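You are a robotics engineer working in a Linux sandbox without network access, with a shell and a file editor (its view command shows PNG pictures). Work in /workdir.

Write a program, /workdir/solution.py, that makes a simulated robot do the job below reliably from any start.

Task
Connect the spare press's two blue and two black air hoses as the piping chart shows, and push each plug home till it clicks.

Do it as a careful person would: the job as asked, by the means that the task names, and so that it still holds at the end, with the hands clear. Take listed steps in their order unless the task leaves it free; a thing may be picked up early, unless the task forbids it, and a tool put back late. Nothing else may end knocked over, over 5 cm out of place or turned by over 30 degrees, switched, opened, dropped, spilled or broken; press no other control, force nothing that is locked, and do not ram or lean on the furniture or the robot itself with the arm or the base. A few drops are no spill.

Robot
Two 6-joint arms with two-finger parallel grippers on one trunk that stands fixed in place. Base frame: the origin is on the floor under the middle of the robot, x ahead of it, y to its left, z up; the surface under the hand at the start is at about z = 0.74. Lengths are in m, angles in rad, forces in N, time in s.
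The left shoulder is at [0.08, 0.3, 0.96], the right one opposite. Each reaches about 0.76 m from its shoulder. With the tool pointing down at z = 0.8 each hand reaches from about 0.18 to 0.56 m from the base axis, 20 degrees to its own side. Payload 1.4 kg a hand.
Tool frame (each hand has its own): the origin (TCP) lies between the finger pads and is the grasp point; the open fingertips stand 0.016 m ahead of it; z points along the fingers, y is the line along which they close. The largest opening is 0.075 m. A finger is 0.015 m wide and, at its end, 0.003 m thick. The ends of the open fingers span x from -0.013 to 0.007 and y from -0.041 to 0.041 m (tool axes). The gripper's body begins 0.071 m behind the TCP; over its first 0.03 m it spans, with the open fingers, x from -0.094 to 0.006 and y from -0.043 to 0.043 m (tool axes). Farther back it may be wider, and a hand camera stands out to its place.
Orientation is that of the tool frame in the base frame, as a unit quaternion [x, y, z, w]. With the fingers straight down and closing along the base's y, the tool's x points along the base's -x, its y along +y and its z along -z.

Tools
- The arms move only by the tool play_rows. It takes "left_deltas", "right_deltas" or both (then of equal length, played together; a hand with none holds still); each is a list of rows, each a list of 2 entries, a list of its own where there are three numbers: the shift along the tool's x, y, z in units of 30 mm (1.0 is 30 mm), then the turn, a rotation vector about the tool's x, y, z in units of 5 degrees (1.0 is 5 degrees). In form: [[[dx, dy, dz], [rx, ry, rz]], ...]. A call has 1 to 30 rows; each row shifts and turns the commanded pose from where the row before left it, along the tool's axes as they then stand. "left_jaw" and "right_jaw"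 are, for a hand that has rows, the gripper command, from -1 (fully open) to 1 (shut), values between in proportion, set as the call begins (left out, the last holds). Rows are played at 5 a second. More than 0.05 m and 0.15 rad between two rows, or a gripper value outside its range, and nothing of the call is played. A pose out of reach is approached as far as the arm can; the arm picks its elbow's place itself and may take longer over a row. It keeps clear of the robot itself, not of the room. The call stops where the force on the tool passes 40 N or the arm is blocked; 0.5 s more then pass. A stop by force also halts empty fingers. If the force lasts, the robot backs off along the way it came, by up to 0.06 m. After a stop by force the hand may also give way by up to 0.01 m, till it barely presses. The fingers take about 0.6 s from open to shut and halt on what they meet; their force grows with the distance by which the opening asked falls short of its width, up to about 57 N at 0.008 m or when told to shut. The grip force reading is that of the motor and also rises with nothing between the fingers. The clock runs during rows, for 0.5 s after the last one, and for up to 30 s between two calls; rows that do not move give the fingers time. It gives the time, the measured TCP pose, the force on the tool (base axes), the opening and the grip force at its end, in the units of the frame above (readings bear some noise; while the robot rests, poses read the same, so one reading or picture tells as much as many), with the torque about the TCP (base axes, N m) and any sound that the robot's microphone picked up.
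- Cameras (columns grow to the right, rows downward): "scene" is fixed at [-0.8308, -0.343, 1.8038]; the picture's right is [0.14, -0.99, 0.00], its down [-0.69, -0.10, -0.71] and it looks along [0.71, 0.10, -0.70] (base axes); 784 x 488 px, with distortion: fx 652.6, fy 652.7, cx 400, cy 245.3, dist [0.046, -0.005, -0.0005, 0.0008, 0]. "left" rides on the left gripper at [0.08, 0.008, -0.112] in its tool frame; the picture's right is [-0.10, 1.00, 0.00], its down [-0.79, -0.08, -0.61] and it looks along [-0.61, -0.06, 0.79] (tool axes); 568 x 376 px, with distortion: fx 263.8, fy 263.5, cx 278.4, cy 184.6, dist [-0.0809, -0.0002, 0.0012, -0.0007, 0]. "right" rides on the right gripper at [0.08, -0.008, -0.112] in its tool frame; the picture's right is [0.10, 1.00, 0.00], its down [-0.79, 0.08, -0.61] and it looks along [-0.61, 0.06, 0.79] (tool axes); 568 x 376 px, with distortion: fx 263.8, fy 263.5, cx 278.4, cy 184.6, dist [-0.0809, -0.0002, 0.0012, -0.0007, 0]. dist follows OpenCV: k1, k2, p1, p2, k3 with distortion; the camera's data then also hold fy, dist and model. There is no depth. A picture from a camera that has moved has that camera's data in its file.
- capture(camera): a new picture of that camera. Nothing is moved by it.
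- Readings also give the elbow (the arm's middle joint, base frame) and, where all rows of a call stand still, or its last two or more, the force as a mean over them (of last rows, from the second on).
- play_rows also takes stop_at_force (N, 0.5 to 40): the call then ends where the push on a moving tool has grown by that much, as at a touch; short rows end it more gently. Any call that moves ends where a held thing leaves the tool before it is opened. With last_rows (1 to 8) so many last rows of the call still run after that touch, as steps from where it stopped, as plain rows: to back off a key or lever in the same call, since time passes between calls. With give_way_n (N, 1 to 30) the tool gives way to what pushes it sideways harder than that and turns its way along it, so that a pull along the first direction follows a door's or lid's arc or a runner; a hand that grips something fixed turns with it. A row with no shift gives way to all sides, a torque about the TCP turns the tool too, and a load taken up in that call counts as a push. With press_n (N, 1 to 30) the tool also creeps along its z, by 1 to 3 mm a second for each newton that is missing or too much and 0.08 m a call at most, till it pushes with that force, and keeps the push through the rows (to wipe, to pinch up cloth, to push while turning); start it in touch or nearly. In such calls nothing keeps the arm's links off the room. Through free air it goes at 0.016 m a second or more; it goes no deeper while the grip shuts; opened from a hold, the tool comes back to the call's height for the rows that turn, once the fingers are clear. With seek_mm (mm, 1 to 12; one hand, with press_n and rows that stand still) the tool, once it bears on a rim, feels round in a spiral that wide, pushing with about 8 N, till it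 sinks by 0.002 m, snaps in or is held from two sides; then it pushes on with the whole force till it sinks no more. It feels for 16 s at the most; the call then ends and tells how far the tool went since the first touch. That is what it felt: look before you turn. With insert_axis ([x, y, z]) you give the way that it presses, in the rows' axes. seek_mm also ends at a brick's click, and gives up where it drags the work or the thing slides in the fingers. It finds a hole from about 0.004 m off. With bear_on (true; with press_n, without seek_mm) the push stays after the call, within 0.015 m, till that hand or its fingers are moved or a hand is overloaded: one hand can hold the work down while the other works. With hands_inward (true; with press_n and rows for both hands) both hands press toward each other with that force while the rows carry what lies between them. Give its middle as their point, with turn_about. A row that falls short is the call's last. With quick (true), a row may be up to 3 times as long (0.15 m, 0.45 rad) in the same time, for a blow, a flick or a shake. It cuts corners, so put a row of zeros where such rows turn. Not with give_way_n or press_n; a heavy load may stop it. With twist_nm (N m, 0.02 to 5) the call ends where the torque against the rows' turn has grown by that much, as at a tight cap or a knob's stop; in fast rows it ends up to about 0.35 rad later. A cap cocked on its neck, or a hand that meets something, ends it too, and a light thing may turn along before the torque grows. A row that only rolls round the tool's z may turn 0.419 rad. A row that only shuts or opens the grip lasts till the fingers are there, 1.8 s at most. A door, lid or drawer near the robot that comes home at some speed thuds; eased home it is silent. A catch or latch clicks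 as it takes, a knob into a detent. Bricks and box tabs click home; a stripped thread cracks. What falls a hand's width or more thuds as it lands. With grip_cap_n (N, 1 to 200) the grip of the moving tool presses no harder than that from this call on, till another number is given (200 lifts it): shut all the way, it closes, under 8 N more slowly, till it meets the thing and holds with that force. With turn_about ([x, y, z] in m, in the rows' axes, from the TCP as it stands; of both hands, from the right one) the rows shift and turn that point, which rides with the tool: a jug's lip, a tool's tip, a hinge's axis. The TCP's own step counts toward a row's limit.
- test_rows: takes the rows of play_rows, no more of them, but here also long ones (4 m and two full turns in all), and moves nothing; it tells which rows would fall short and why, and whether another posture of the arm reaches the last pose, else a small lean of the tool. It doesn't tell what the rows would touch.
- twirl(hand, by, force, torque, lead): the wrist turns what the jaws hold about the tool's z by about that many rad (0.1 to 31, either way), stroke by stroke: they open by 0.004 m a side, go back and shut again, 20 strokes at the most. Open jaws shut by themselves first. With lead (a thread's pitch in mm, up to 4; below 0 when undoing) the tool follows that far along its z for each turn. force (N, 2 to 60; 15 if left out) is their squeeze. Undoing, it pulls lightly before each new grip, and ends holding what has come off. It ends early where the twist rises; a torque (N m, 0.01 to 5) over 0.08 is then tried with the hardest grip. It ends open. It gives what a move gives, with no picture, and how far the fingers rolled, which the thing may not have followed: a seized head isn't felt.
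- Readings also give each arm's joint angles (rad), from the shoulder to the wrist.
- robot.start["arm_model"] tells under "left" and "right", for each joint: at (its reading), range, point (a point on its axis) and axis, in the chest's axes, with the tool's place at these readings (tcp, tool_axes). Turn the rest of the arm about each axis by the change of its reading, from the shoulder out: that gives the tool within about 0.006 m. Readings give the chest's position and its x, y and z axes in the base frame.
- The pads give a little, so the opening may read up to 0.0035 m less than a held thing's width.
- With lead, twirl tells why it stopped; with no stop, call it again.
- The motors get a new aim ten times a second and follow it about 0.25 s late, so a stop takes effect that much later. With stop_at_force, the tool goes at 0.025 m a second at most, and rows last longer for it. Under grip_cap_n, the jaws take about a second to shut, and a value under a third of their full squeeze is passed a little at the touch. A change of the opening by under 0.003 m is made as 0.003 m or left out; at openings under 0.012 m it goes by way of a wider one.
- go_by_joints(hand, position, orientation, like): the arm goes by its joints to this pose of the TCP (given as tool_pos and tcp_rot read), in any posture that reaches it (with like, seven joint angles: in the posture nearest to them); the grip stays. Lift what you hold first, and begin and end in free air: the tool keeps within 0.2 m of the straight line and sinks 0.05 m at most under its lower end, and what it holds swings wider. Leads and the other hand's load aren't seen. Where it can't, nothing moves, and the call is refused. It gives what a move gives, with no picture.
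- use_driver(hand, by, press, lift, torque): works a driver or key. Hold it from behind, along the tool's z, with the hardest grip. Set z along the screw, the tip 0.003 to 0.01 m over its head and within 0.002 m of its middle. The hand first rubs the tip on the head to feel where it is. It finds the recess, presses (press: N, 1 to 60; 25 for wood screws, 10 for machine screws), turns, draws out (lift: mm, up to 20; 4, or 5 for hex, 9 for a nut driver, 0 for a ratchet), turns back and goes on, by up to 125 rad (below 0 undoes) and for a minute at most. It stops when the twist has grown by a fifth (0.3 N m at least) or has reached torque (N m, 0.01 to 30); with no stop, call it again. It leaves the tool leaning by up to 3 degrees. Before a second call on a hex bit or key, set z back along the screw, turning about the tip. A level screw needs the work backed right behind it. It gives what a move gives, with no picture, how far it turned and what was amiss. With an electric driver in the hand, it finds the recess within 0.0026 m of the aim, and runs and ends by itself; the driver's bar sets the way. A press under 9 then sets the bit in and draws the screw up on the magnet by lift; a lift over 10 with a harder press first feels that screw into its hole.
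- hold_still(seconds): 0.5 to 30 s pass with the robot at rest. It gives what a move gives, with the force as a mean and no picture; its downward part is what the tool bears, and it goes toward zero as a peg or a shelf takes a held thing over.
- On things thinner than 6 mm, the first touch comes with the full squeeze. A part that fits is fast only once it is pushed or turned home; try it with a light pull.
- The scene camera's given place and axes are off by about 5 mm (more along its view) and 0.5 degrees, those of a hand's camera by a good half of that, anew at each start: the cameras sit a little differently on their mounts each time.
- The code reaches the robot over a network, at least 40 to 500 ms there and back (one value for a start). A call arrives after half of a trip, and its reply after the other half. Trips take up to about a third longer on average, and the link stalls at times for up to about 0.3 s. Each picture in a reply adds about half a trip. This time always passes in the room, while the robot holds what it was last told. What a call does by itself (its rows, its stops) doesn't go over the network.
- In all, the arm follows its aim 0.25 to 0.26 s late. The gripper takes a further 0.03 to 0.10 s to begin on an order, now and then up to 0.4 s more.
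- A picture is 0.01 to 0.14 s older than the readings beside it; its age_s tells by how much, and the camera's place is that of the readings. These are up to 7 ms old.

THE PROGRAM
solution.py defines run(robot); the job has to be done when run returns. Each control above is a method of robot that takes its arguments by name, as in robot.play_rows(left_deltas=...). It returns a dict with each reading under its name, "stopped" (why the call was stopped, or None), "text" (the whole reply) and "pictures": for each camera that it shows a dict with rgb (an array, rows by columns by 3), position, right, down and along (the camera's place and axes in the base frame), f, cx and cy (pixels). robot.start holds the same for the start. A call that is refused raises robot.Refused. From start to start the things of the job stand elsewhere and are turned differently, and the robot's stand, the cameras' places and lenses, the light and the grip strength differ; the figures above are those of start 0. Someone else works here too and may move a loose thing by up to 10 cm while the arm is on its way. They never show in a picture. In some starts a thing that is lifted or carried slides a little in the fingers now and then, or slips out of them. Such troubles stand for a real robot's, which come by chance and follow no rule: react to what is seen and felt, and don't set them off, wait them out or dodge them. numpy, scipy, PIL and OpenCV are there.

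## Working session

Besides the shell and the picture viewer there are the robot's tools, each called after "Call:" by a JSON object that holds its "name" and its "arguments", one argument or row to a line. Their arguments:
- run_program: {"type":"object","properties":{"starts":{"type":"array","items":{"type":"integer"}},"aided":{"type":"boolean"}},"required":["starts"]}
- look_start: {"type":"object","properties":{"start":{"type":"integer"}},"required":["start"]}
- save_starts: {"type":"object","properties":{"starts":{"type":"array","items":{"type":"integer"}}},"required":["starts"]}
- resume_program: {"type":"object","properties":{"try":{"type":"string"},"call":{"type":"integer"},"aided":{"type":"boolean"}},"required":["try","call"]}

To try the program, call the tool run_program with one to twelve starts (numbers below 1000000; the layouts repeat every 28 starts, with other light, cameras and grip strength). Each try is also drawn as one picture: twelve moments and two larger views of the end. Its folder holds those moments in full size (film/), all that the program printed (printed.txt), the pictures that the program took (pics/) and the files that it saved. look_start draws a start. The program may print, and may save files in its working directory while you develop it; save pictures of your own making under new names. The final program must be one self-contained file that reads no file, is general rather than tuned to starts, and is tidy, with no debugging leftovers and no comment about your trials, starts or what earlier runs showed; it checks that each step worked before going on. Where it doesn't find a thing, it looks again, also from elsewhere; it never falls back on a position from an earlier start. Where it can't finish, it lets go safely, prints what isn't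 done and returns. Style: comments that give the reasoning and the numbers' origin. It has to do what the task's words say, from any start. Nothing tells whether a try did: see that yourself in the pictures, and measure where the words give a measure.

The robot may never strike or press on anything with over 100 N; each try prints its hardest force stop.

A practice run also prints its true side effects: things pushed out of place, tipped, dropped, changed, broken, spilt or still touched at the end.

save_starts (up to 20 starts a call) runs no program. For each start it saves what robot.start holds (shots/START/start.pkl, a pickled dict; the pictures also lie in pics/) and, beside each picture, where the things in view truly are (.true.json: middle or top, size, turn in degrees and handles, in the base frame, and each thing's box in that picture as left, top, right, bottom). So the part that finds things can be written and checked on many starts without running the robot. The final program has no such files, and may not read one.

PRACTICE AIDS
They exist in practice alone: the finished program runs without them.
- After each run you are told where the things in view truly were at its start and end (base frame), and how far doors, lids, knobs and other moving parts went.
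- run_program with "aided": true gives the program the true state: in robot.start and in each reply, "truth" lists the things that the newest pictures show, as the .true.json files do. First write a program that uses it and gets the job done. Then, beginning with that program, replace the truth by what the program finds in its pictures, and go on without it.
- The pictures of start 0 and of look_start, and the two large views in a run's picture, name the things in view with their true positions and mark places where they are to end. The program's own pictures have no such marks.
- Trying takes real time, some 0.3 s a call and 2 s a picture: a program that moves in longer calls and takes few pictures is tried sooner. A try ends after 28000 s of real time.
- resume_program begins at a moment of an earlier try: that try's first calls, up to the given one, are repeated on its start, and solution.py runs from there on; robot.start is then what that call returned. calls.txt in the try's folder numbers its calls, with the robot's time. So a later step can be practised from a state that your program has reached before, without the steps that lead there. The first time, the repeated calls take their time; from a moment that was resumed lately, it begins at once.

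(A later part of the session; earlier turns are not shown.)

```bash
cd /workdir && cat src/30_press.py src/35_plug.py
```

```text
# ---------------------------------------------------------------- the press
# Its frame: u runs from LEFT to RIGHT, v backwards, z up from the table. The sizes were measured
# in hand pictures, with the plate's 0.42 m as the scale.

PORT_U = {'LEFT A': -0.18, 'LEFT B': -0.14, '1': -0.051, '2': -0.017, '3': 0.017, '4': 0.051,
          'RIGHT B': 0.14, 'RIGHT A': 0.18}
MOUTH_V, PORT_Z, BORE, RING = -0.0597, 0.0451, 2.26 * MM, 6.95 * MM
PLATE_U, PLATE_V, PLATE_TOP, BLOCK_TOP, BEVEL = 0.2108, 0.0653, 0.01, 0.0653, (-0.0467, 0.063)
PORT_LABEL, NAME_LABEL = (0.0113, -0.043, -0.023), (0.1273, 0.1925, 0.0002, 0.0208)
PRESS_BOXES = np.array([[(-PLATE_U, -PLATE_V, 0), (PLATE_U, PLATE_V, PLATE_TOP)],
                        [(-0.0705, -0.047, 0), (0.0705, -0.007, BLOCK_TOP)],  # valve
                        [(-0.022, -0.022, 0), (0.022, -0.009, 0.094)],  # its knob
                        [(-0.104, 0.005, 0), (0.104, 0.05, 0.06)],  # rams and work
                        [(-0.195, -0.047, 0), (-0.123, 0.048, BLOCK_TOP)],  # cylinders
                        [(0.123, -0.047, 0), (0.195, 0.048, BLOCK_TOP)],
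                        [(-0.125, -0.008, 0), (-0.104, 0.05, 0.086)],  # uprights
                        [(0.104, -0.008, 0), (0.125, 0.05, 0.086)]])


def mouth(port):
    return np.array([PORT_U[port], MOUTH_V, PORT_Z])


def press_edges():
    edges = Edges()

    def label(u0, u1, v0, v1, kind, count, front):
        edges.line((u0, *front), (u1, *front), (0, -1, 0), kind, count)
        edges.line((u0, v1, BLOCK_TOP), (u1, v1, BLOCK_TOP), (0, 1, 0), kind, count)
        for u, out in ((u0, -1), (u1, 1)):
            edges.line((u, v0, BLOCK_TOP), (u, v1, BLOCK_TOP), (out, 0, 0), kind, 3)

    for port, u in PORT_U.items():
        # The block's bright bevel outshines the label's front edge right behind it.
        label(u - PORT_LABEL[0], u + PORT_LABEL[0], *PORT_LABEL[1:], 'white', 3, BEVEL)
        for kind, radius, angles in (('bore', BORE, range(0, 360, 45)), ('brass', RING, range(180, 361, 36))):
            for angle in angles:
                out = spin(1, -angle * DEG)[:, 0]
                point, along = mouth(port) + radius * out, np.cross(out, (0, 1, 0)) * MM
                edges.line(point - along, point + along, out, kind, 1)
    for s in (-1, 1):
        label(*sorted((s * NAME_LABEL[0], s * NAME_LABEL[1])), *NAME_LABEL[2:], 'blue', 7, (NAME_LABEL[2], BLOCK_TOP))
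        edges.line((s * PLATE_U, -PLATE_V, PLATE_TOP), (s * PLATE_U, PLATE_V, PLATE_TOP), (s, 0, 0), 'plate', 12)
    edges.line((-PLATE_U, -PLATE_V, PLATE_TOP), (PLATE_U, -PLATE_V, PLATE_TOP), (0, -1, 0), 'plate', 48)
    return edges.done()


PRESS_EDGES = press_edges()


def press_maps(shot, sigma):
    """For each kind of edge a map that is higher on its inner side, whatever the exposure."""
    r, g, b = np.log(blur(shot.rgb, sigma) + 12).transpose(2, 0, 1)
    light = (r + g + b) / 3
    return {'white': light, 'bore': -0.7 * light, 'blue': 0.6 * (b - r), 'brass': r - b,
            'plate': r - g + 0.3 * light}


def hidden_by(boxes, X, eye, margin):
    way = eye - X + 1e-9
    ends = (boxes[:, :, None] + np.array([-1, 1])[:, None, None] * margin - X) / way
    enter, leave = ends.min(1).max(-1), ends.max(1).min(-1)
    return ((leave > np.maximum(enter, 0)) & (enter < 1)).any(0)


def press_score(shot, maps, poses, across):
    """For each camera frame, how well the press's parts stand out from what lies beside them."""
    pick = np.flatnonzero(PRESS_EDGES.kind != 'bore')[::2]
    point, out = PRESS_EDGES.point[pick], PRESS_EDGES.outward[pick] * across
    kinds = list(maps)
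    layer = np.tile([kinds.index(kind) for kind in PRESS_EDGES.kind[pick]], 2)
    stack = np.pad(np.where(shot.free, np.array(list(maps.values())), np.nan), ((0, 0), (1, 1), (1, 1)),
                   constant_values=np.nan)
    X, scores = np.vstack([point - out, point + out]).astype(np.float32), []
    for part in np.array_split(poses.astype(np.float32), len(poses) // 500 + 1):
        i = np.clip(shot.project(X, part) + 1.5, 0, shot.size + 1).astype(int)
        inner, outer = np.split(stack[layer, i[..., 1], i[..., 0]], 2, axis=1)
        scores.append(np.nansum(np.clip((inner - outer) / 0.2, -1, 1) - 0.25, axis=1))
    return np.concatenate(scores)


def climb(shot, poses, keep):
    """Lets the best camera frames wander uphill side by side, and drops the poorer as they go."""
    rng = np.random.default_rng(0)
    for sigma, across, step, rounds in ((2.0, 6 * MM, 1.0, 5), (1.4, 4 * MM, 0.6, 5), (1.0, 2.5 * MM, 0.3, 5)):
        maps = press_maps(shot, sigma)
        poses = poses[np.argsort(-press_score(shot, maps, poses, across))[:keep]]
        for _ in range(rounds):
            # Turning about the press's part nearest the camera leaves the picture about in place.
            pivot = frame(np.eye(3), np.c_[poses[:, 0, 3].clip(-0.15, 0.15), np.tile((-0.04, 0.05), (len(poses), 1))])
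            nudge = rng.normal(size=(16, len(poses), 6)) * np.repeat([1.5 * DEG, 3.5 * MM], 3) * step
            nudge[0] = 0
            tried = pivot @ twist(nudge) @ np.linalg.inv(pivot) @ poses
            scores = press_score(shot, maps, tried.reshape(-1, 4, 4), across).reshape(16, -1)
            poses = tried[scores.argmax(0), np.arange(len(poses))]
        keep = max(keep // 3, 3)
    return poses[np.argsort(-scores.max(0))[:3]]


def fit_press(shot, starts, expected, spread, plugged=(), least=20):
    """The camera's frame relative to the press and what the picture tells of it, or None."""
    edges, maps = PRESS_EDGES, press_maps(shot, 0.7)
    on_port = np.isin(edges.kind, ('bore', 'brass'))
    covered = np.zeros(len(on_port), bool)
    for port in plugged:
        covered |= on_port & (np.abs(edges.point[:, 0] - PORT_U[port]) < 0.012)

    def usable(pose):
        to_eye = pose[:3, 3] - edges.point
        slant, far = unit(to_eye), np.linalg.norm(to_eye, axis=1) > 0.3
        return (shot.shows(shot.project(edges.point, pose)) & ~hidden_by(PRESS_BOXES, edges.point, pose[:3, 3], -MM) & ~covered
                & np.where(on_port, -slant[:, 1] > 0.4, slant[:, 2] > 0.25) & ~(far & (edges.kind == 'bore')))

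    fits = [fit_edges(shot, pose, edges, usable, maps, (4, 3, 2, 1.5), expected, spread) for pose in starts]
    pose, info, use, hit = max(fits, key=lambda fit: fit[3].sum() - 0.4 * fit[2].sum())
    marks = edges.kind != 'plate'
    if (hit & marks).sum() < least or (hit & marks).sum() < 0.55 * (use & marks).sum() or hit.sum() < 0.6 * use.sum():
        return None
    return pose, info


def search_press(shot):
    """Camera frames, relative to the press, to begin a fit from when it may stand anywhere in view."""
    x, y = np.meshgrid(np.arange(-0.1, 0.8, 0.012), np.arange(-0.8, 0.8, 0.012))
    places = np.c_[x.ravel(), y.ravel(), np.full(x.size, TABLE)]
    uv = shot.project(places)
    near = np.linalg.norm(places - shot.pose[:3, 3], axis=1) < 0.62
    places = places[near & ((uv > -40) & (uv < shot.size + 40)).all(1)]
    # Its ports face the robot, give or take 40 degrees.
    yaws = heading_of(places) - np.pi / 2 + np.arange(-40, 41, 5)[:, None] * DEG
    poses = np.linalg.inv(frame(spin(2, yaws), places).reshape(-1, 4, 4)) @ shot.pose
    return climb(shot, poses, 120) if len(poses) else []


# ---------------------------------------------------------------- plugs and hoses
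# A plug's frame: x runs to its nose, z up, and the origin is the middle of its 40 mm.

TIP, COLLAR_END, PLUG_R, NOSE_R, HOSE_R = 0.02, -0.0077, 5.85 * MM, 2.2 * MM, 2.9 * MM  # from close pictures
CONE = (-0.022, 3.3 * MM), (-0.0165, PLUG_R)  # between the hose and the collar
LYING_Z = TABLE + 0.007
HOSE_LENGTH, LEG = 0.38, 0.2  # between its plugs, and from a plug's middle to its bend
COLOURS = ('blue', 'black')
# How far off a guess at a plug's frame may be: in roll, tilt and heading, then along, across and in height.
LYING = np.array([1e-4, 5 * DEG, 8 * DEG, 5 * MM, 5 * MM, 0.5 * MM])
PINCHED = np.array([1e-4, 5 * DEG, 2 * DEG, 3 * MM, 1 * MM, 0.5 * MM])
SLID = np.array([1e-4, 8 * DEG, 1 * DEG, 5 * MM, 0.5 * MM, 5 * MM])


def materials(shot):
    """For each pixel, how much it looks like the table, blue, black or bare metal.

    Colours are taken relative to the grey gripper and in logarithms, which holds in shadows too. The
    table has green about 0.46 over red (less in its sheen), and a blue hose has blue 0.3 over green.
    """
    logs = np.log(blur(shot.rgb, 0.6) + 4)
    logs -= np.median(logs[cv2.erode((~shot.free).astype(np.uint8), np.ones((15, 15))) > 0], axis=0)
    r, g, b = logs.transpose(2, 0, 1)
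    plain = cv2.erode(((g - r > 0.2) & (g - b > 0.03) & shot.free).astype(np.float32), np.ones((3, 3)))

    def on_table(a, usual):
        return (blur(a * plain, 8) + 1e-3 * usual) / (blur(plain, 8) + 1e-3)

    grey, bluish = 1 - rescale((g - r) / on_table(g - r, 0.46), 0.4, 0.8), rescale(b - g, -0.04, 0.16)
    light = g - on_table(g, 0.85)
    table, blue = (1 - grey) * (1 - bluish), (1 - grey) * bluish
    black = (1 - rescale(light, -0.6, -0.2)) * np.maximum(grey, 0.5) * (1 - blue)
    # Another hose may lie beside a plug, but not far from open table.
    clear = np.maximum(table, 0.6 * np.maximum(blue, black) * rescale(blur(table, 8), 0.35, 0.55))
    return {'table': table, 'blue': blue, 'black': black, 'clear': clear,
            'metal': grey * rescale(light, -0.55, -0.1),
            'blue edge': 0.5 * np.exp(light) * (np.exp(b - g) - np.exp(r - g)), 'black edge': -0.6 * np.minimum(np.exp(light), 1.1), 'metal edge': r - g}


def patch(xs, ys):
    return np.array([(x, y, 0) for x in xs for y in ys]) * MM


# Where a plug's parts show in a cut through its axis (mm), and how much each counts.
PARTS = [('metal', patch((-2, 1.5, 5, 8), (-3.5, 0, 3.5)), 2.0),
         ('metal', patch((13, 16), (0,)), 0.5),
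         ('colour', patch((-16, -13, -10), (-3.5, 0, 3.5)), 2.0),
         ('colour', patch((-21, -25, -29, -33), (0,)), 1.0),
         ('clear', patch((26, 31), (-2, 2)), 0.5)]
PARTS += [('clear', np.vstack([patch((-14, -7, 0, 7), (10 * s,)), patch((-25, -31, 17, 21), (7.5 * s,))]), 1.2) for s in (-1, 1)]


def plug_score(shot, colour, frames):
    """How much a plug at each frame is like the picture, from 0 to 1; a missing part spoils it."""
    total, poses = 0, np.linalg.inv(frames) @ shot.pose
    # Seen at a slant, the skin of the thick parts shows beyond the cut.
    skin = unit(poses[:, None, :3, 3] * [0, 1, 1]) * 4 * MM
    for part, points, weight in PARTS:
        uv = shot.project(points + skin * (len(points) > 8), poses)
        values = np.where(shot.shows(uv), sample(shot.maps[colour if part == 'colour' else part], uv), 0.5)
        total = total + weight * np.log(0.05 + 0.95 * values.mean(1))
    return np.exp(total / sum(weight for _, _, weight in PARTS))


def spot_plugs(shot, places, ground, least=0.76):
    """The plugs that lie at any of the places (a grid), given what material shows at each."""
    metal = blur(ground['metal'], 1.2)
    likely = (metal > 0.35) & (blur(ground['table'], 5) > 0.35) & (metal >= cv2.dilate(metal, np.ones((3, 3))) - 0.1)
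    found = []
    for colour in COLOURS:
        here = places[likely & (cv2.dilate(blur(ground[colour], 1.2), np.ones((13, 13))) > 0.4)]
        if not len(here):
            continue
        headings = np.arange(0, 360, 15)[:, None] * DEG
        frames = frame(spin(2, headings), here - 3 * MM * level(headings)).reshape(-1, 4, 4)
        scores = plug_score(shot, colour, frames)
        while scores.max() > least - 0.1:
            best = frames[scores.argmax()]
            scores[(np.linalg.norm(frames[:, :3, 3] - best[:3, 3], axis=1) < 0.01) & (frames[:, :3, 0] @ best[:3, 0] > 0.3)] = 0
            for step in (2, 1, 1, 0.5):
                moves = np.array([(0, 0, 4 * DEG * a, x * MM, y * MM, 0) for a in (0, -1, 1) for x in (0, -1, 1) for y in (0, -1, 1)])
                tried = best @ twist(moves * step)
                fits = plug_score(shot, colour, tried)
                best = tried[fits.argmax()]
            found.append((colour, best, fits.max()))
    kept = []
    for colour, place, score in sorted(found, key=lambda plug: -plug[2]):
        spine = patch((-14, -6, 2, 10), (0,))
        if score < least or any(np.linalg.norm(apply(place, spine)[:, None] - apply(other.pose, spine), axis=2).min() < 0.009
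                                for other in kept):
            continue
        # A hose that passes something bright may score fairly, but has not a plug's outline.
        if score > 0.9 or fit_plug(shot, colour, shot.pose, place, LYING)[1] > 0.52:
            kept.append(Plug(shot, colour, place, score))
    return kept


def plug_edges(eye, colour):
    """The outline of a plug as seen from the eye, and the line between its collar and its metal."""
    edges, top = Edges(), unit(eye * [0, 1, 1])
    side, x = np.cross(top, (1, 0, 0)), np.array([1.0, 0, 0])
    for s in (side, -side):
        for back, front, radius, kind, count in ((-0.028, -0.024, HOSE_R, colour, 2), (CONE[1][0], COLLAR_END, PLUG_R, colour, 5),
                                                 (-0.005, 0.01, PLUG_R, 'metal', 5), (TIP - 0.004, TIP, NOSE_R, 'metal', 3)):
            edges.line(back * x + radius * s, front * x + radius * s, s, f'{kind} edge', count)
        (back, thin), (front, thick) = CONE
        turn = np.clip((thick - thin) / (front - back) * (eye[0] - front) / (eye @ top), -0.8, 0.8)
        out = turn * top + np.sqrt(1 - turn ** 2) * s
        edges.line(back * x + thin * out, front * x + thick * out, s, f'{colour} edge', 4)
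    for angle in np.linspace(-0.8, 0.8, 7):
        out = np.cos(angle) * top + np.sin(angle) * side
        point, along = COLLAR_END * x + PLUG_R * out, np.cross(out, x) * MM
        edges.line(point - along, point + along, x, f'{colour} edge', 1)
    ahead = unit(np.cross(side, eye - TIP * x))
    ahead *= np.sign(ahead[0])
    for angle in (-0.5, -0.17, 0.17, 0.5):  # the tip is round
        out = np.cos(angle) * ahead + np.sin(angle) * side
        point, along = (TIP - NOSE_R) * x + NOSE_R * out, np.cross(out, eye) * MM
        edges.line(point - along, point + along, out, 'metal edge', 1)
    return edges.done()


def cone_shift(shot, colour, pose):
    """How much wider than expected the plug's cone shows (pixels), which tells that it lies farther back.

    Light and blur widen the hose behind it alike, so that is taken off.
    """
    edges = plug_edges(pose[:3, 3], colour)
    rear = edges.point[:, 0] < CONE[1][0]
    found, normal, _ = find_edges(shot, pose, edges, rear, shot.maps, 4)
    wider, hose = ((found - shot.project(edges.point[rear], pose)) * normal).sum(1), edges.point[rear, 0] < CONE[0][0]
    return wider[~hose].mean() - wider[hose].mean()


def fit_plug(shot, colour, camera, guess, spread, reaches=(4, 3, 2, 1.5)):
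    """The plug's frame from its outline, and the share of the outline that was found."""
    pose = expected = inverse(guess) @ camera
    for reach in reaches:
        edges = plug_edges(pose[:3, 3], colour)
        pose, _, use, hit = fit_edges(shot, pose, edges, lambda pose: shot.shows(shot.project(edges.point, pose)),
                                      shot.maps, (reach,), expected, np.diag(np.square(spread)), inverse(expected))
    return camera @ inverse(pose), hit.sum() / max(use.sum(), 20)


class Plug:
    """A loose plug as last seen, with the best places for the fingers beside it."""

    def __init__(self, shot, colour, pose, score):
        self.shot, self.colour, self.pose, self.score = shot, colour, pose, score
        offsets, self.faces, self.crowding = np.arange(8, 21), [], 0
        for s in (1, -1):
            uv = shot.project(apply(pose, patch(range(-18, 7, 3), s * offsets) - 3 * MM * UP))
            taken = np.where(shot.shows(uv), 1 - sample(shot.maps['table'], uv), 0.1).reshape(-1, len(offsets))
            taken = np.sort(taken, axis=0)[-4:].mean(0)
            # A fingertip needs 3 mm and some play; what lies between it and the plug would be pinched along.
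            costs = [taken[i:i + 6].mean() + 0.5 * taken[1:i + 1].max(initial=0) + 0.015 * (6 - i) for i in range(7)]
            self.faces.append(s * (offsets[np.argmin(costs)] + 1) * MM)
            self.crowding += min(costs)

    @property
    def place(self):
        return self.pose[:3, 3]

    @property
    def bend(self):
        """About where the middle of its hose lies."""
        return apply(self.pose, (-LEG, 0, 0))
```

```bash
cd /workdir && cat src/40_arm.py src/50_bench.py
```

```text
# ---------------------------------------------------------------- moving an arm
# Measured by pushing: each joint is a spring between its aim and its angle (N m / rad), and
# friction leaves it short of the aim by about DEAD_BAND (rad).

STIFFNESS = np.array([80, 80, 80, 10, 10, 10.0])
DEAD_BAND = np.array([5, 14, 12, 12, 12, 12]) * 1e-3
WIDEST, SHUT = 0.075, 0.0
SHORT = 'the arm fell short'


def droop(q):
    """What shoulder and elbow bend, unread, under the hand: 0.05 rad per metre of lever, fitted to pictures."""
    fore = np.hypot(*FOREARM) * np.sin(q[..., 1] + q[..., 2] - np.arctan2(FOREARM[1], FOREARM[0]))
    return 0.05 * (fore[..., None] * [0, 1, 1, 0, 0, 0] + UPPER_ARM * np.sin(q[..., 1:2]) * [0, 1, 0, 0, 0, 0])


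class Setback(Exception):
    """A step did not work out; the job goes on from a fresh look."""


class Arm:
    """One arm. Frames given to it are true ones: it allows for what its joint readings are off by."""

    def __init__(self, robot, hand):
        self.robot, self.hand = robot, hand
        self.error = np.zeros(9)  # what each joint is off by, and the tool's place in the first posture
        self.lag = np.array([-DEAD_BAND, DEAD_BAND])  # aim less angle, after turning either way
        self.aim = None  # the commanded frame, while it is known
        self.snaps, self.shot = 0, None
        self.held = None  # the frame of what the fingers hold, in tool axes
        self.read(robot.start)
        self.first = self.q
        self.given_mount = inverse(tool_frame(hand, self.q)) @ camera_frame(robot.start['pictures'][hand])
        self.mount = self.given_mount

    def read(self, reply):
        q, s = reply[f'{self.hand}_joint angles'], SIDE[self.hand]
        q = np.array([-s * q[0], q[1], q[3], q[4], s * (q[5] - np.pi / 2), s * q[6]])
        # The tool's place is given more finely than the angles.
        rest = reply[f'{self.hand}_tool_pos'] - tool_frame(self.hand, q)[:3, 3]
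        self.q = q + np.linalg.pinv(jacobian(self.hand, q), rcond=0.05) @ rest
        self.opening = reply[f'{self.hand}_width']
        self.force = np.array(reply[f'{self.hand}_force'])
        self.snaps += sum(word in line for line in reply['text'].split('\n') if line.startswith('heard')
                          for word in ('snap', 'click'))

    def shift(self, error):
        """However the joints are off, the readings are true to millimetres where the hand starts."""
        bent = self.first + droop(self.first) + error[:6]
        return (tool_frame(self.hand, self.first) - tool_frame(self.hand, bent))[:3, 3] + error[6:]

    def pose_with(self, error):
        return shifted(tool_frame(self.hand, self.q + droop(self.q) + error[:6]), self.shift(error))

    @property
    def pose(self):
        return self.pose_with(self.error)

    def angles(self, poses):
        """What the joints read at these true frames; NaN where out of reach."""
        q = joints_for(self.hand, shifted(np.asarray(poses), -self.shift(self.error)))
        return q - droop(q) - self.error[:6]

    def look(self):
        picture = self.robot.capture(camera=self.hand)['pictures'][self.hand]
        shot = Shot(picture, self.pose @ self.mount, self.opening)
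        shot.mask_hand(self.mount)
        shot.maps, self.shot = materials(shot), shot
        return shot

    def take_hold(self):
        """Makes the commanded frame known again, by commanding the present one."""
        self.aim = tool_frame(self.hand, self.q)
        try:
            self.read(self.robot.go_by_joints(hand=self.hand, position=self.aim[:3, 3].tolist(),
                                              orientation=Rotation.from_matrix(self.aim[:3, :3]).as_quat().tolist()))
        except self.robot.Refused:
            pass  # it is then off by the joints' lag, which settle() takes up

    def play(self, aims, step, opening=None, pause=0):
        """Commands the joint angles in turn, step metres a row. Returns why it was stopped, or None."""
        goals = [tool_frame(self.hand, q) for q in aims]
        jaw = {} if opening is None else {f'{self.hand}_jaw': float(1 - 2 * opening / WIDEST)}
        while True:
            # The robot itself drops a command that lies 0.2 m off.
            if self.aim is None or np.linalg.norm((self.aim - tool_frame(self.hand, self.q))[:3, 3]) > 0.19:
                self.take_hold()
            frames = [self.aim]
            for goal in goals:
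                whole = untwist(inverse(frames[-1]) @ goal)
                count = int(max(np.linalg.norm(whole[3:]) / step, np.linalg.norm(whole[:3]) / min(5 * step, 0.14))) + 1
                frames += list(frames[-1] @ twist(whole * np.arange(1, count + 1)[:, None] / count))
            frames, goals = frames[:31] + frames[-1:] * pause, frames[31:]
            rows = [untwist(inverse(before) @ after) for before, after in zip(frames, frames[1:])]
            rows = [[(row[3:] / 0.03).tolist(), (row[:3] / (5 * DEG)).tolist()] for row in rows]
            reply = self.robot.play_rows(**{f'{self.hand}_deltas': rows}, **jaw)
            self.read(reply)
            if reply['stopped']:
                self.aim = tool_frame(self.hand, self.q)
                return reply['stopped']
            self.aim = None if 'short by' in reply['text'] else frames[-1]
            if not goals:
                return SHORT if self.aim is None else None

    def grip(self, opening):
        self.play([], 0, opening, pause=5)

    def joints(self, poses):
        q = self.angles(poses)
        if np.isnan(q).any():
            raise Setback('a pose is out of reach')
        return np.clip(q, JOINT_LOW - [0, 0, 0.1, 0, 0, 0] + 0.035, JOINT_HIGH - 0.035)

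    def lead(self, turn):
        """What to add to the aims, so that joints turning so get there. Idle ones are held mid-band."""
        return self.lag.mean(0) + np.clip(turn / 0.0015, -1, 1) * (self.lag[1] - self.lag[0]) / 2

    def follow(self, poses, step=0.02, opening=None, free=True):
        """Moves through the frames. With free, nothing is touched, and the lag is learnt from the result."""
        goals = self.joints(poses)
        turns = np.diff(np.vstack([self.q, goals]), axis=0)
        aims = goals + self.lead(turns)
        stopped = self.play(aims, step, opening)
        if stopped == SHORT:  # maybe only on the way
            stopped = self.play(aims[-1:], step)
            if stopped in (None, SHORT) and np.linalg.norm(self.pose[:3, 3] - poses[-1][:3, 3]) < 0.012:
                return
        if stopped:
            raise Setback(stopped)
        for j in np.flatnonzero((np.abs(turns[-1]) > 0.0015) & free):
            way = int(turns[-1, j] > 0)
            seen = np.clip(aims[-1, j] - self.q[j], -3 * DEAD_BAND[j], 3 * DEAD_BAND[j])
            self.lag[way, j] += 0.7 * (seen - self.lag[way, j])
            band = np.clip(self.lag[1, j] - self.lag[0, j], DEAD_BAND[j], 3 * DEAD_BAND[j])
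            self.lag[1 - way, j] = self.lag[way, j] + (-band if way else band)

    def settle(self, goal, within=MM, point=(0, 0, 0), tries=4):
        """Closes in on the frame till the given point of the tool is there."""
        for _ in range(tries):
            miss = untwist(inverse(self.pose) @ goal)[:3]
            if np.linalg.norm(apply(self.pose, point) - apply(goal, point)) < within and np.abs(miss).max() < 0.02:
                return
            self.follow([goal], 0.012)

    def push(self, line, point, *forces):
        """Pushes with these forces in turn (vectors, N) at a point of the tool, keeping the attitude of the frame line.

        The aim is the frame on the line that the tool has got to, plus what the springs give under
        the force. Pressing by the robot's own control would fold the soft wrist instead.
        """
        way = unit(forces[-1] * [1, 1, 0])
        goal = shifted(line, way * (way @ (apply(self.pose, point) - apply(line, point)) + 2 * MM))
        return self.play(self.joints(goal) + np.array(forces) @ jacobian(self.hand, self.q, point) / STIFFNESS, 0.016)

    def relax(self):
        """Takes the push off, without moving."""
        self.play([self.q + self.lag.mean(0)], 0.025)


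# ---------------------------------------------------------------- what stands where

PLATFORM = np.array([(-0.08, -0.43, 0.8), (0.16, 0.43, 0.855)])  # the robot's own, seen in the pictures
SHOULDERS = np.array([[(0.06 - x, y - half, 0), (0.06 + x, y + half, top)] for y in (-0.3, 0.3)
                      for x, half, top in ((0.046, 0.048, 1.1), (0.03, 0.1, 0.885))])  # as test_rows has them
POSTS = np.array([[(-0.06, -0.06, 0), (0.06, 0.06, 2.0)], *SHOULDERS])  # these can't be passed overhead
# The chart stands somewhere within these, in the press's frame. It leans back at 54 degrees.
CHART_BOXES = np.array([[(-0.27, 0.07 + 0.72 * rise, 0), (0.27, 0.45, rise)] for rise in np.arange(0.015, 0.28, 0.025)])
CELL, CORNER, CELLS = 2.5 * MM, np.array([-0.6, -1.1]), (640, 880)
GRID = np.dstack([*np.moveaxis(CORNER + CELL * np.moveaxis(np.indices(CELLS), 0, -1), -1, 0), np.full(CELLS, LYING_Z)])
TRAVEL_Z = 0.85  # the fingertips then pass over seated plugs and all of the press but its knob


def cells_of(X):
    i = np.clip((X[..., :2] - CORNER) / CELL + 0.5, 0, np.array(CELLS) - 1).astype(int)
    return i[..., 0], i[..., 1]


def behind_platform(plug, camera):
    """Whether the platform hides part of a plug at that frame from the camera, or nearly so."""
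    return hidden_by(PLATFORM[None], apply(plug, patch((-16, 8), (-8, 8))), camera[:3, 3], 8 * MM).any()


def lowest_tip(pose, opening):
    """How high the lowest corner of the fingertips is."""
    return apply(pose, [(x, s * opening / 2, FINGERTIP) for x in (-0.007, FINGER_BACK) for s in (-1, 1)])[:, 2].min()


def hand_points(hand, poses, opening):
    """Points on the underside of the hand and its camera at these frames."""
    z = np.r_[16:-45:-6, -53, -62] * MM
    thick, far = (np.interp(-z, -FINGER[:, 0], FINGER[:, i]) for i in (1, 2))
    far = np.minimum(far, -0.0185 + 0.95 * z)  # the slanting edge as it collides is straight
    points = [np.c_[FINGER_BACK + (far - FINGER_BACK) * k, s * (opening / 2 + thick * (1 - 0.7 * k)), z]
              for s in (-1, 1) for k in (0, 0.5, 1)]
    points.append([(x, y, -0.071) for x in np.linspace(-0.094, 0.006, 5) for y in (-0.05, -0.025, 0, 0.025, 0.05)])
    ball = unit([(x, y, z) for x in (-1, 0, 1) for y in (-1, 0, 1) for z in (0, 1) if x or y or z])
    points += [(0.084, 0, -0.117) + 0.022 * ball, [(0.03, 0, -0.11), (0.05, 0, -0.11)]]
    R, p = poses[..., :3, :3], poses[..., :3, 3]
    # A wrist motor sticks out on the side away from the shoulder.
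    wrist = p - R @ WRIST_TO_TCP
    motor = wrist + 0.11 * level(heading_of(wrist - arm_base(hand))) - 0.04 * UP
    return np.concatenate([np.vstack(points) @ np.swapaxes(R, -1, -2) + p[..., None, :], motor[..., None, :]], -2)


class Bench:
    """Keeps the press's place and both arms' joint offsets up to date from the pictures (a Kalman filter),
    and knows how high things stand everywhere."""

    PRESS, ARM = slice(18, 21), {'left': slice(0, 9), 'right': slice(9, 18)}

    def __init__(self, robot):
        self.arms = {hand: Arm(robot, hand) for hand in SIDE}
        self.place = None  # x, y and yaw of the press
        unsure = np.r_[np.array([0.6, 0.9, 0.8, 3, 2, 3]) * DEG, np.array([3, 4, 2]) * MM]
        self.spread = np.diag(np.r_[unsure, unsure, 0.05, 0.05, 0.2] ** 2)
        self.plugged = set()
        self.chart = None  # the press's frame when it was found: the chart stands behind that
        self.loose, self.failed = [], []  # the plugs on the table, and the grips that have failed
        self.ground = {name: np.zeros(CELLS, np.float32) for name in ('seen', 'table', *COLOURS)}  # as last seen

    @property
    def press(self):
        return frame(spin(2, self.place[2]), (*self.place[:2], TABLE))

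    def expect(self, arm):
        """The camera's frame relative to the press, and how that changes with the unknowns."""
        def view(change):
            x, y, yaw = self.place + change[self.PRESS]
            camera = arm.pose_with(arm.error + change[self.ARM[arm.hand]]) @ arm.mount
            return inverse(frame(spin(2, yaw), (x, y, TABLE))) @ camera
        expected = view(np.zeros(21))
        return expected, np.array([untwist(inverse(expected) @ view(1e-5 * e)) for e in np.eye(21)]).T / 1e-5

    def learn(self, miss, H, noise):
        gain = self.spread @ H.T @ np.linalg.inv(H @ self.spread @ H.T + noise)
        change = gain @ miss
        self.spread -= gain @ H @ self.spread
        self.place = self.place + change[self.PRESS]
        for arm in self.arms.values():
            arm.error = arm.error + change[self.ARM[arm.hand]]

    def doubt_press(self, distance):
        self.spread[self.PRESS, self.PRESS] += np.diag([distance, distance, distance / 0.15]) ** 2

    def press_slid(self, port, distance):
        """Pushed at a port, the press turns about a point beyond its middle, as pictures of it show."""
        self.place = self.place + distance * np.r_[0.5 * self.press[:2, 1], np.sign(PORT_U[port]) / 0.4]
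        self.doubt_press(0.003 + 0.3 * distance)

    def doubt_arm(self, arm):
        """The offsets change a little with the posture."""
        own = self.ARM[arm.hand]
        self.spread[own, own] += np.diag(np.array([0.02, 0.06, 0.06, 0.15, 0.15, 0.1, 0, 0, 0]) * DEG) ** 2

    def observe(self, arm, shot, search=False):
        """Finds the press in the picture and learns from it. Returns the camera's frame relative to it, or None."""
        unmodelled, fit = spread_of(0.3 * DEG, 1.2 * MM), None
        if self.place is not None:
            expected, H = self.expect(arm)
            spread = H @ self.spread @ H.T + unmodelled
            fit = fit_press(shot, [expected], expected, 4 * spread, self.plugged)
            if fit is None and shot.shows(shot.project(PRESS_EDGES.point, expected)).mean() > 0.2:
                near = np.random.default_rng(0).multivariate_normal(np.zeros(6), 2 * spread + spread_of(DEG, 4 * MM), 1500)
                fit = fit_press(shot, climb(shot, expected @ twist(near), 30), expected, 25 * spread, self.plugged)
        if fit is None and search:
            starts = search_press(shot)
            fit = fit_press(shot, starts, starts[0], spread_of(5 * DEG, 0.03), self.plugged, 60) if len(starts) else None
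            if fit is not None:
                press = shot.pose @ inverse(fit[0])
                if press[2, 2] < np.cos(12 * DEG) or abs(press[2, 3] - TABLE) > 0.05:
                    return None
                self.place = np.r_[press[:2, 3], heading_of(press[:3, 0])]
                self.chart = self.press if self.chart is None else self.chart
                self.doubt_press(0.03)
        if fit is None:
            return None
        seen, noise = fit[0], np.linalg.inv(fit[1] + np.linalg.inv(spread_of(5 * DEG, 0.03))) + unmodelled
        expected, H = self.expect(arm)
        miss = untwist(inverse(expected) @ seen)
        if miss @ np.linalg.solve(H @ self.spread @ H.T + noise, miss) > 40:
            self.doubt_press(0.01)  # too far off for chance: it has been moved
        self.learn(miss, H, noise)
        shot.pose = arm.pose @ arm.mount
        return seen

    def touched_table(self, arm):
        """Learns from fingertips that rest on the table."""
        def height(change):
            return lowest_tip(arm.pose_with(arm.error + change[self.ARM[arm.hand]]), arm.opening)
        now = height(np.zeros(21))
        H = np.array([[(height(1e-5 * e) - now) / 1e-5 for e in np.eye(21)]])
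        self.doubt_arm(arm)
        if now - TABLE < 2 * MM + 2 * np.sqrt(H @ self.spread @ H.T):  # or else they rest on a hose
            self.learn(np.array([TABLE - now]), H, np.eye(1) * (0.5 * MM) ** 2)

    def look(self, arm, search=False):
        shot = arm.look()
        shot.view = self.observe(arm, shot, search)
        if self.place is not None and arm.held is None:
            self.note_table(shot)
        return shot

    def in_sight(self, shot, X, pose=None):
        """Which points the picture shows, near enough and not behind the press or the platform."""
        pose = shot.pose if pose is None else pose
        eye, back = pose[:3, 3], inverse(self.press)
        seen = shot.shows(shot.project(X, pose)) & (np.linalg.norm(X - eye, axis=1) < min(0.52, 2.4 * (eye[2] - TABLE)))
        seen[seen] = ~hidden_by(PLATFORM[None], X[seen], eye, 4 * MM)
        seen[seen] = ~hidden_by(PRESS_BOXES[1:], apply(back, X[seen]), apply(back, eye), MM)
        return seen

    def note_table(self, shot):
        """Enters what lies on the table in this picture, in place of what was known there."""
        low, high = (cells_of(shot.pose[:3, 3] + d) for d in (-0.42, 0.42))
        window = np.s_[low[0]:high[0], low[1]:high[1]]
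        places = GRID[window]
        seen = self.in_sight(shot, places.reshape(-1, 3)).reshape(places.shape[:2])
        uv, ground = shot.project(places[seen]), {}
        for name in ('table', 'metal', *COLOURS):
            ground[name] = np.zeros(seen.shape, np.float32)
            ground[name][seen] = sample(shot.maps[name], uv)
        for name, known in self.ground.items():
            known[window][seen] = ground[name][seen] if name in ground else 1
        old = [plug for plug in self.loose if not self.in_sight(shot, apply(plug.pose, patch((-32, 0, 30), (-14, 14)))).all()]
        # The platform's dark edge may look like a plug's collar.
        new = [plug for plug in spot_plugs(shot, places, ground)
               if not self.is_seated(shot, plug) and not behind_platform(plug.pose, shot.pose)]
        for plug in new:
            same = [other for other in old if other.colour == plug.colour and np.linalg.norm(other.place - plug.place) < 0.03]
            if same:
                old.remove(min(same, key=lambda other: np.linalg.norm(other.place - plug.place)))
        self.loose = old + new

    def trace(self, plug):
        """Follows the plug's hose over the map, as the best of many smooth paths along its colour.

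        Returns the path, and the side of the plug to which the hose bends: 1 for its left, -1 for its right.
        """
        likely = blur(np.maximum(self.ground[plug.colour], 0.25 * (1 - self.ground['table'])), 0.8).clip(0, 0.5)
        paths, start = apply(plug.pose, [[(-TIP, 0, 0)]]), heading_of(-plug.pose[:3, 0])
        headings, scores, turns = np.array([start]), np.zeros(1), np.arange(-28, 29, 7) * DEG
        for along in np.arange(0, HOSE_LENGTH, 0.008) / HOSE_LENGTH:
            parent, turn = np.repeat(np.arange(len(paths)), len(turns)), np.tile(turns, len(paths))
            headings = headings[parent] + turn
            ends = paths[parent, -1] + 0.008 * level(headings)
            stiffness = 0.3 if 0.35 < along < 0.65 else 3  # it bends mostly in the middle
            scores = scores[parent] + sample(likely, ((ends[:, :2] - CORNER) / CELL)[:, ::-1]) - stiffness * turn ** 2
            order = np.argsort(-scores)
            _, first = np.unique(np.c_[(*cells_of(ends), np.rint(headings / 0.25))][order], axis=0, return_index=True)
            keep = order[np.sort(first)[:600]]
            paths, headings, scores = np.concatenate([paths[parent[keep]], ends[keep, None]], 1), headings[keep], scores[keep]
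        best = np.argmax(scores + 2 * np.any([np.linalg.norm(paths[:, -1] - other.place, axis=1) < 0.03 for other in self.loose
                                              if other.colour == plug.colour and other is not plug], axis=0))
        return paths[best], 1 if headings[best] < start else -1

    def forget_hose(self, plug):
        """Takes this plug's hose off the map, as it is about to be moved."""
        path, _ = self.trace(plug)
        gone = [other for other in self.loose if other is plug
                or other.colour == plug.colour and np.linalg.norm(other.place - path[-1]) < 0.03]
        self.loose = [other for other in self.loose if other not in gone]
        hose = np.zeros(CELLS, np.uint8)
        for X in (path, *(apply(other.pose, patch((-20, 20), (0,))) for other in gone)):
            cv2.polylines(hose, [np.c_[cells_of(X)][:, ::-1].astype(np.int32)], False, 1, 7)
        self.ground['table'][hose > 0], self.ground[plug.colour][hose > 0] = 1, 0

    def failures(self, grip):
        """A cost for trying again where a grip has failed, most of all in the same way."""
        return sum(1.5 + ((old.hand, old.flip) == (grip.hand, grip.flip)) + (old.pitch == grip.pitch) for old in self.failed
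                   if np.linalg.norm(old.plug.place - grip.plug.place) < 0.015)

    def is_seated(self, shot, plug):
        """Whether what was taken for a plug on the table is one in a port, in the same line of sight."""
        eye = shot.pose[:3, 3]
        return any(np.linalg.norm(np.cross(apply(self.press, mouth(port) - [0, 0.01, 0]) - eye, unit(plug.place - eye))) < 0.012
                   for port in self.plugged)

    def gaps(self, X, posts=True):
        """For each box that the hands must keep off: how far the points lie beside it, and how far above its top."""
        fixtures = [(np.eye(4), [PLATFORM, *POSTS] if posts else [PLATFORM])]
        if self.place is not None:
            fixtures += [(self.press, PRESS_BOXES), (self.chart, CHART_BOXES)]
        for T, boxes in fixtures:
            x, y, z = np.moveaxis(apply(inverse(T), X).astype(np.float32), -1, 0)
            for low, high in np.float32(boxes):
                across, along = np.maximum(low[0] - x, x - high[0]), np.maximum(low[1] - y, y - high[1])
                yield np.hypot(across.clip(0), along.clip(0)) + np.maximum(across, along).clip(max=0), z - high[2]

    def too_low(self, hand, poses, opening, margin):
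        """By how much the hand at these frames has to rise to keep the margin; below 0 where it is clear."""
        return np.max([np.where(beside < margin, margin - above, -1).max(-1)
                       for beside, above in self.gaps(hand_points(hand, poses, opening), posts=False)], axis=0)

    def room(self, X):
        """How far points are from the nearest fixture."""
        return np.min([np.maximum(beside, above) for beside, above in self.gaps(X)], axis=0)

    def clearance(self, hand, poses, opening):
        """How far the hand at these frames is from the nearest fixture; -1 where the arm can't reach."""
        kept = np.full(poses.shape[:-2], -1.0)
        reached = joint_room(self.arms[hand].angles(poses)) > 0.05
        kept[reached] = self.room(hand_points(hand, poses[reached], opening)).min(-1)
        return kept

    def route(self, arm, start, goal, opening, height, lane=None):
        """Frames round the shoulder from above the start to above the goal, at that height at least.

        With lane, they keep that far in front of the press's middle while they pass it.
        """
        ends = np.array([polar(arm.hand, start), polar(arm.hand, goal)])
        way = np.linspace(*ends, int(np.abs((ends[1] - ends[0]) / [0.06, 0.02, 1, 0.12, 0.12, 0.12]).max()) + 3)
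        for _ in range(0 if lane is None else 40):
            u, v, _ = apply(inverse(self.press), from_polar(arm.hand, way)[:, :3, 3]).T
            behind = (v > -lane + 2 * np.maximum(np.abs(u) - 0.24, 0)) & (way[:, 1] > 0.215)
            way[1:-1, 1] -= 0.008 * behind[1:-1]
        floor = way[:, 2] + self.too_low(arm.hand, from_polar(arm.hand, way), opening, 0.02)
        way[:, 2] = np.maximum(way[:, 2], ndimage.maximum_filter1d(np.maximum(floor, height), 7))
        for _ in range(25):  # up there the arm reaches less far, and the wrist bends down less
            q = arm.angles(from_polar(arm.hand, way))
            way[:, 1] -= 0.01 * ~(q[:, 2] > JOINT_LOW[2] - 0.05)
            way[:, 4] += 2 * DEG * (q[:, 3] > JOINT_HIGH[3] - 0.06)
        return from_polar(arm.hand, way)

    def travel(self, arm, goal, opening=None, height=TRAVEL_Z, lane=None, step=0.04):
        """Takes the hand up, round its shoulder and down to the frame."""
        poses = self.route(arm, arm.pose, goal, max(arm.opening, opening or 0), height, lane)
        if poses[0, 2, 3] > arm.pose[2, 3] + 0.005:
            # It rises straight at first, since the fingers may stand between things.
            clear = shifted(arm.pose, min(poses[0, 2, 3] - arm.pose[2, 3], 0.11) * UP)
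            arm.follow([between(arm.pose, clear, 0.25), between(arm.pose, clear, 0.6), between(clear, poses[0], 0.5), poses[0]])
        arm.follow(poses[1:], step, opening)
        if poses[-1, 2, 3] > goal[2, 3] + 0.005:
            arm.settle(poses[-1], 0.004, tries=1)
            arm.follow([between(poses[-1], goal, 0.5), goal], 0.015)
        self.doubt_arm(arm)

    def park(self, arm):
        """Puts an arm out of the other's way, if it isn't."""
        if arm.pose[1, 3] * SIDE[arm.hand] < 0.26 or arm.pose[2, 3] < 0.93:
            self.travel(arm, from_polar(arm.hand, np.array([SIDE[arm.hand] * 15 * DEG, 0.23, 0.99, 0, 0, 0])))

    def use(self, hand):
        self.park(self.arms['left' if hand == 'right' else 'right'])
        return self.arms[hand]
```

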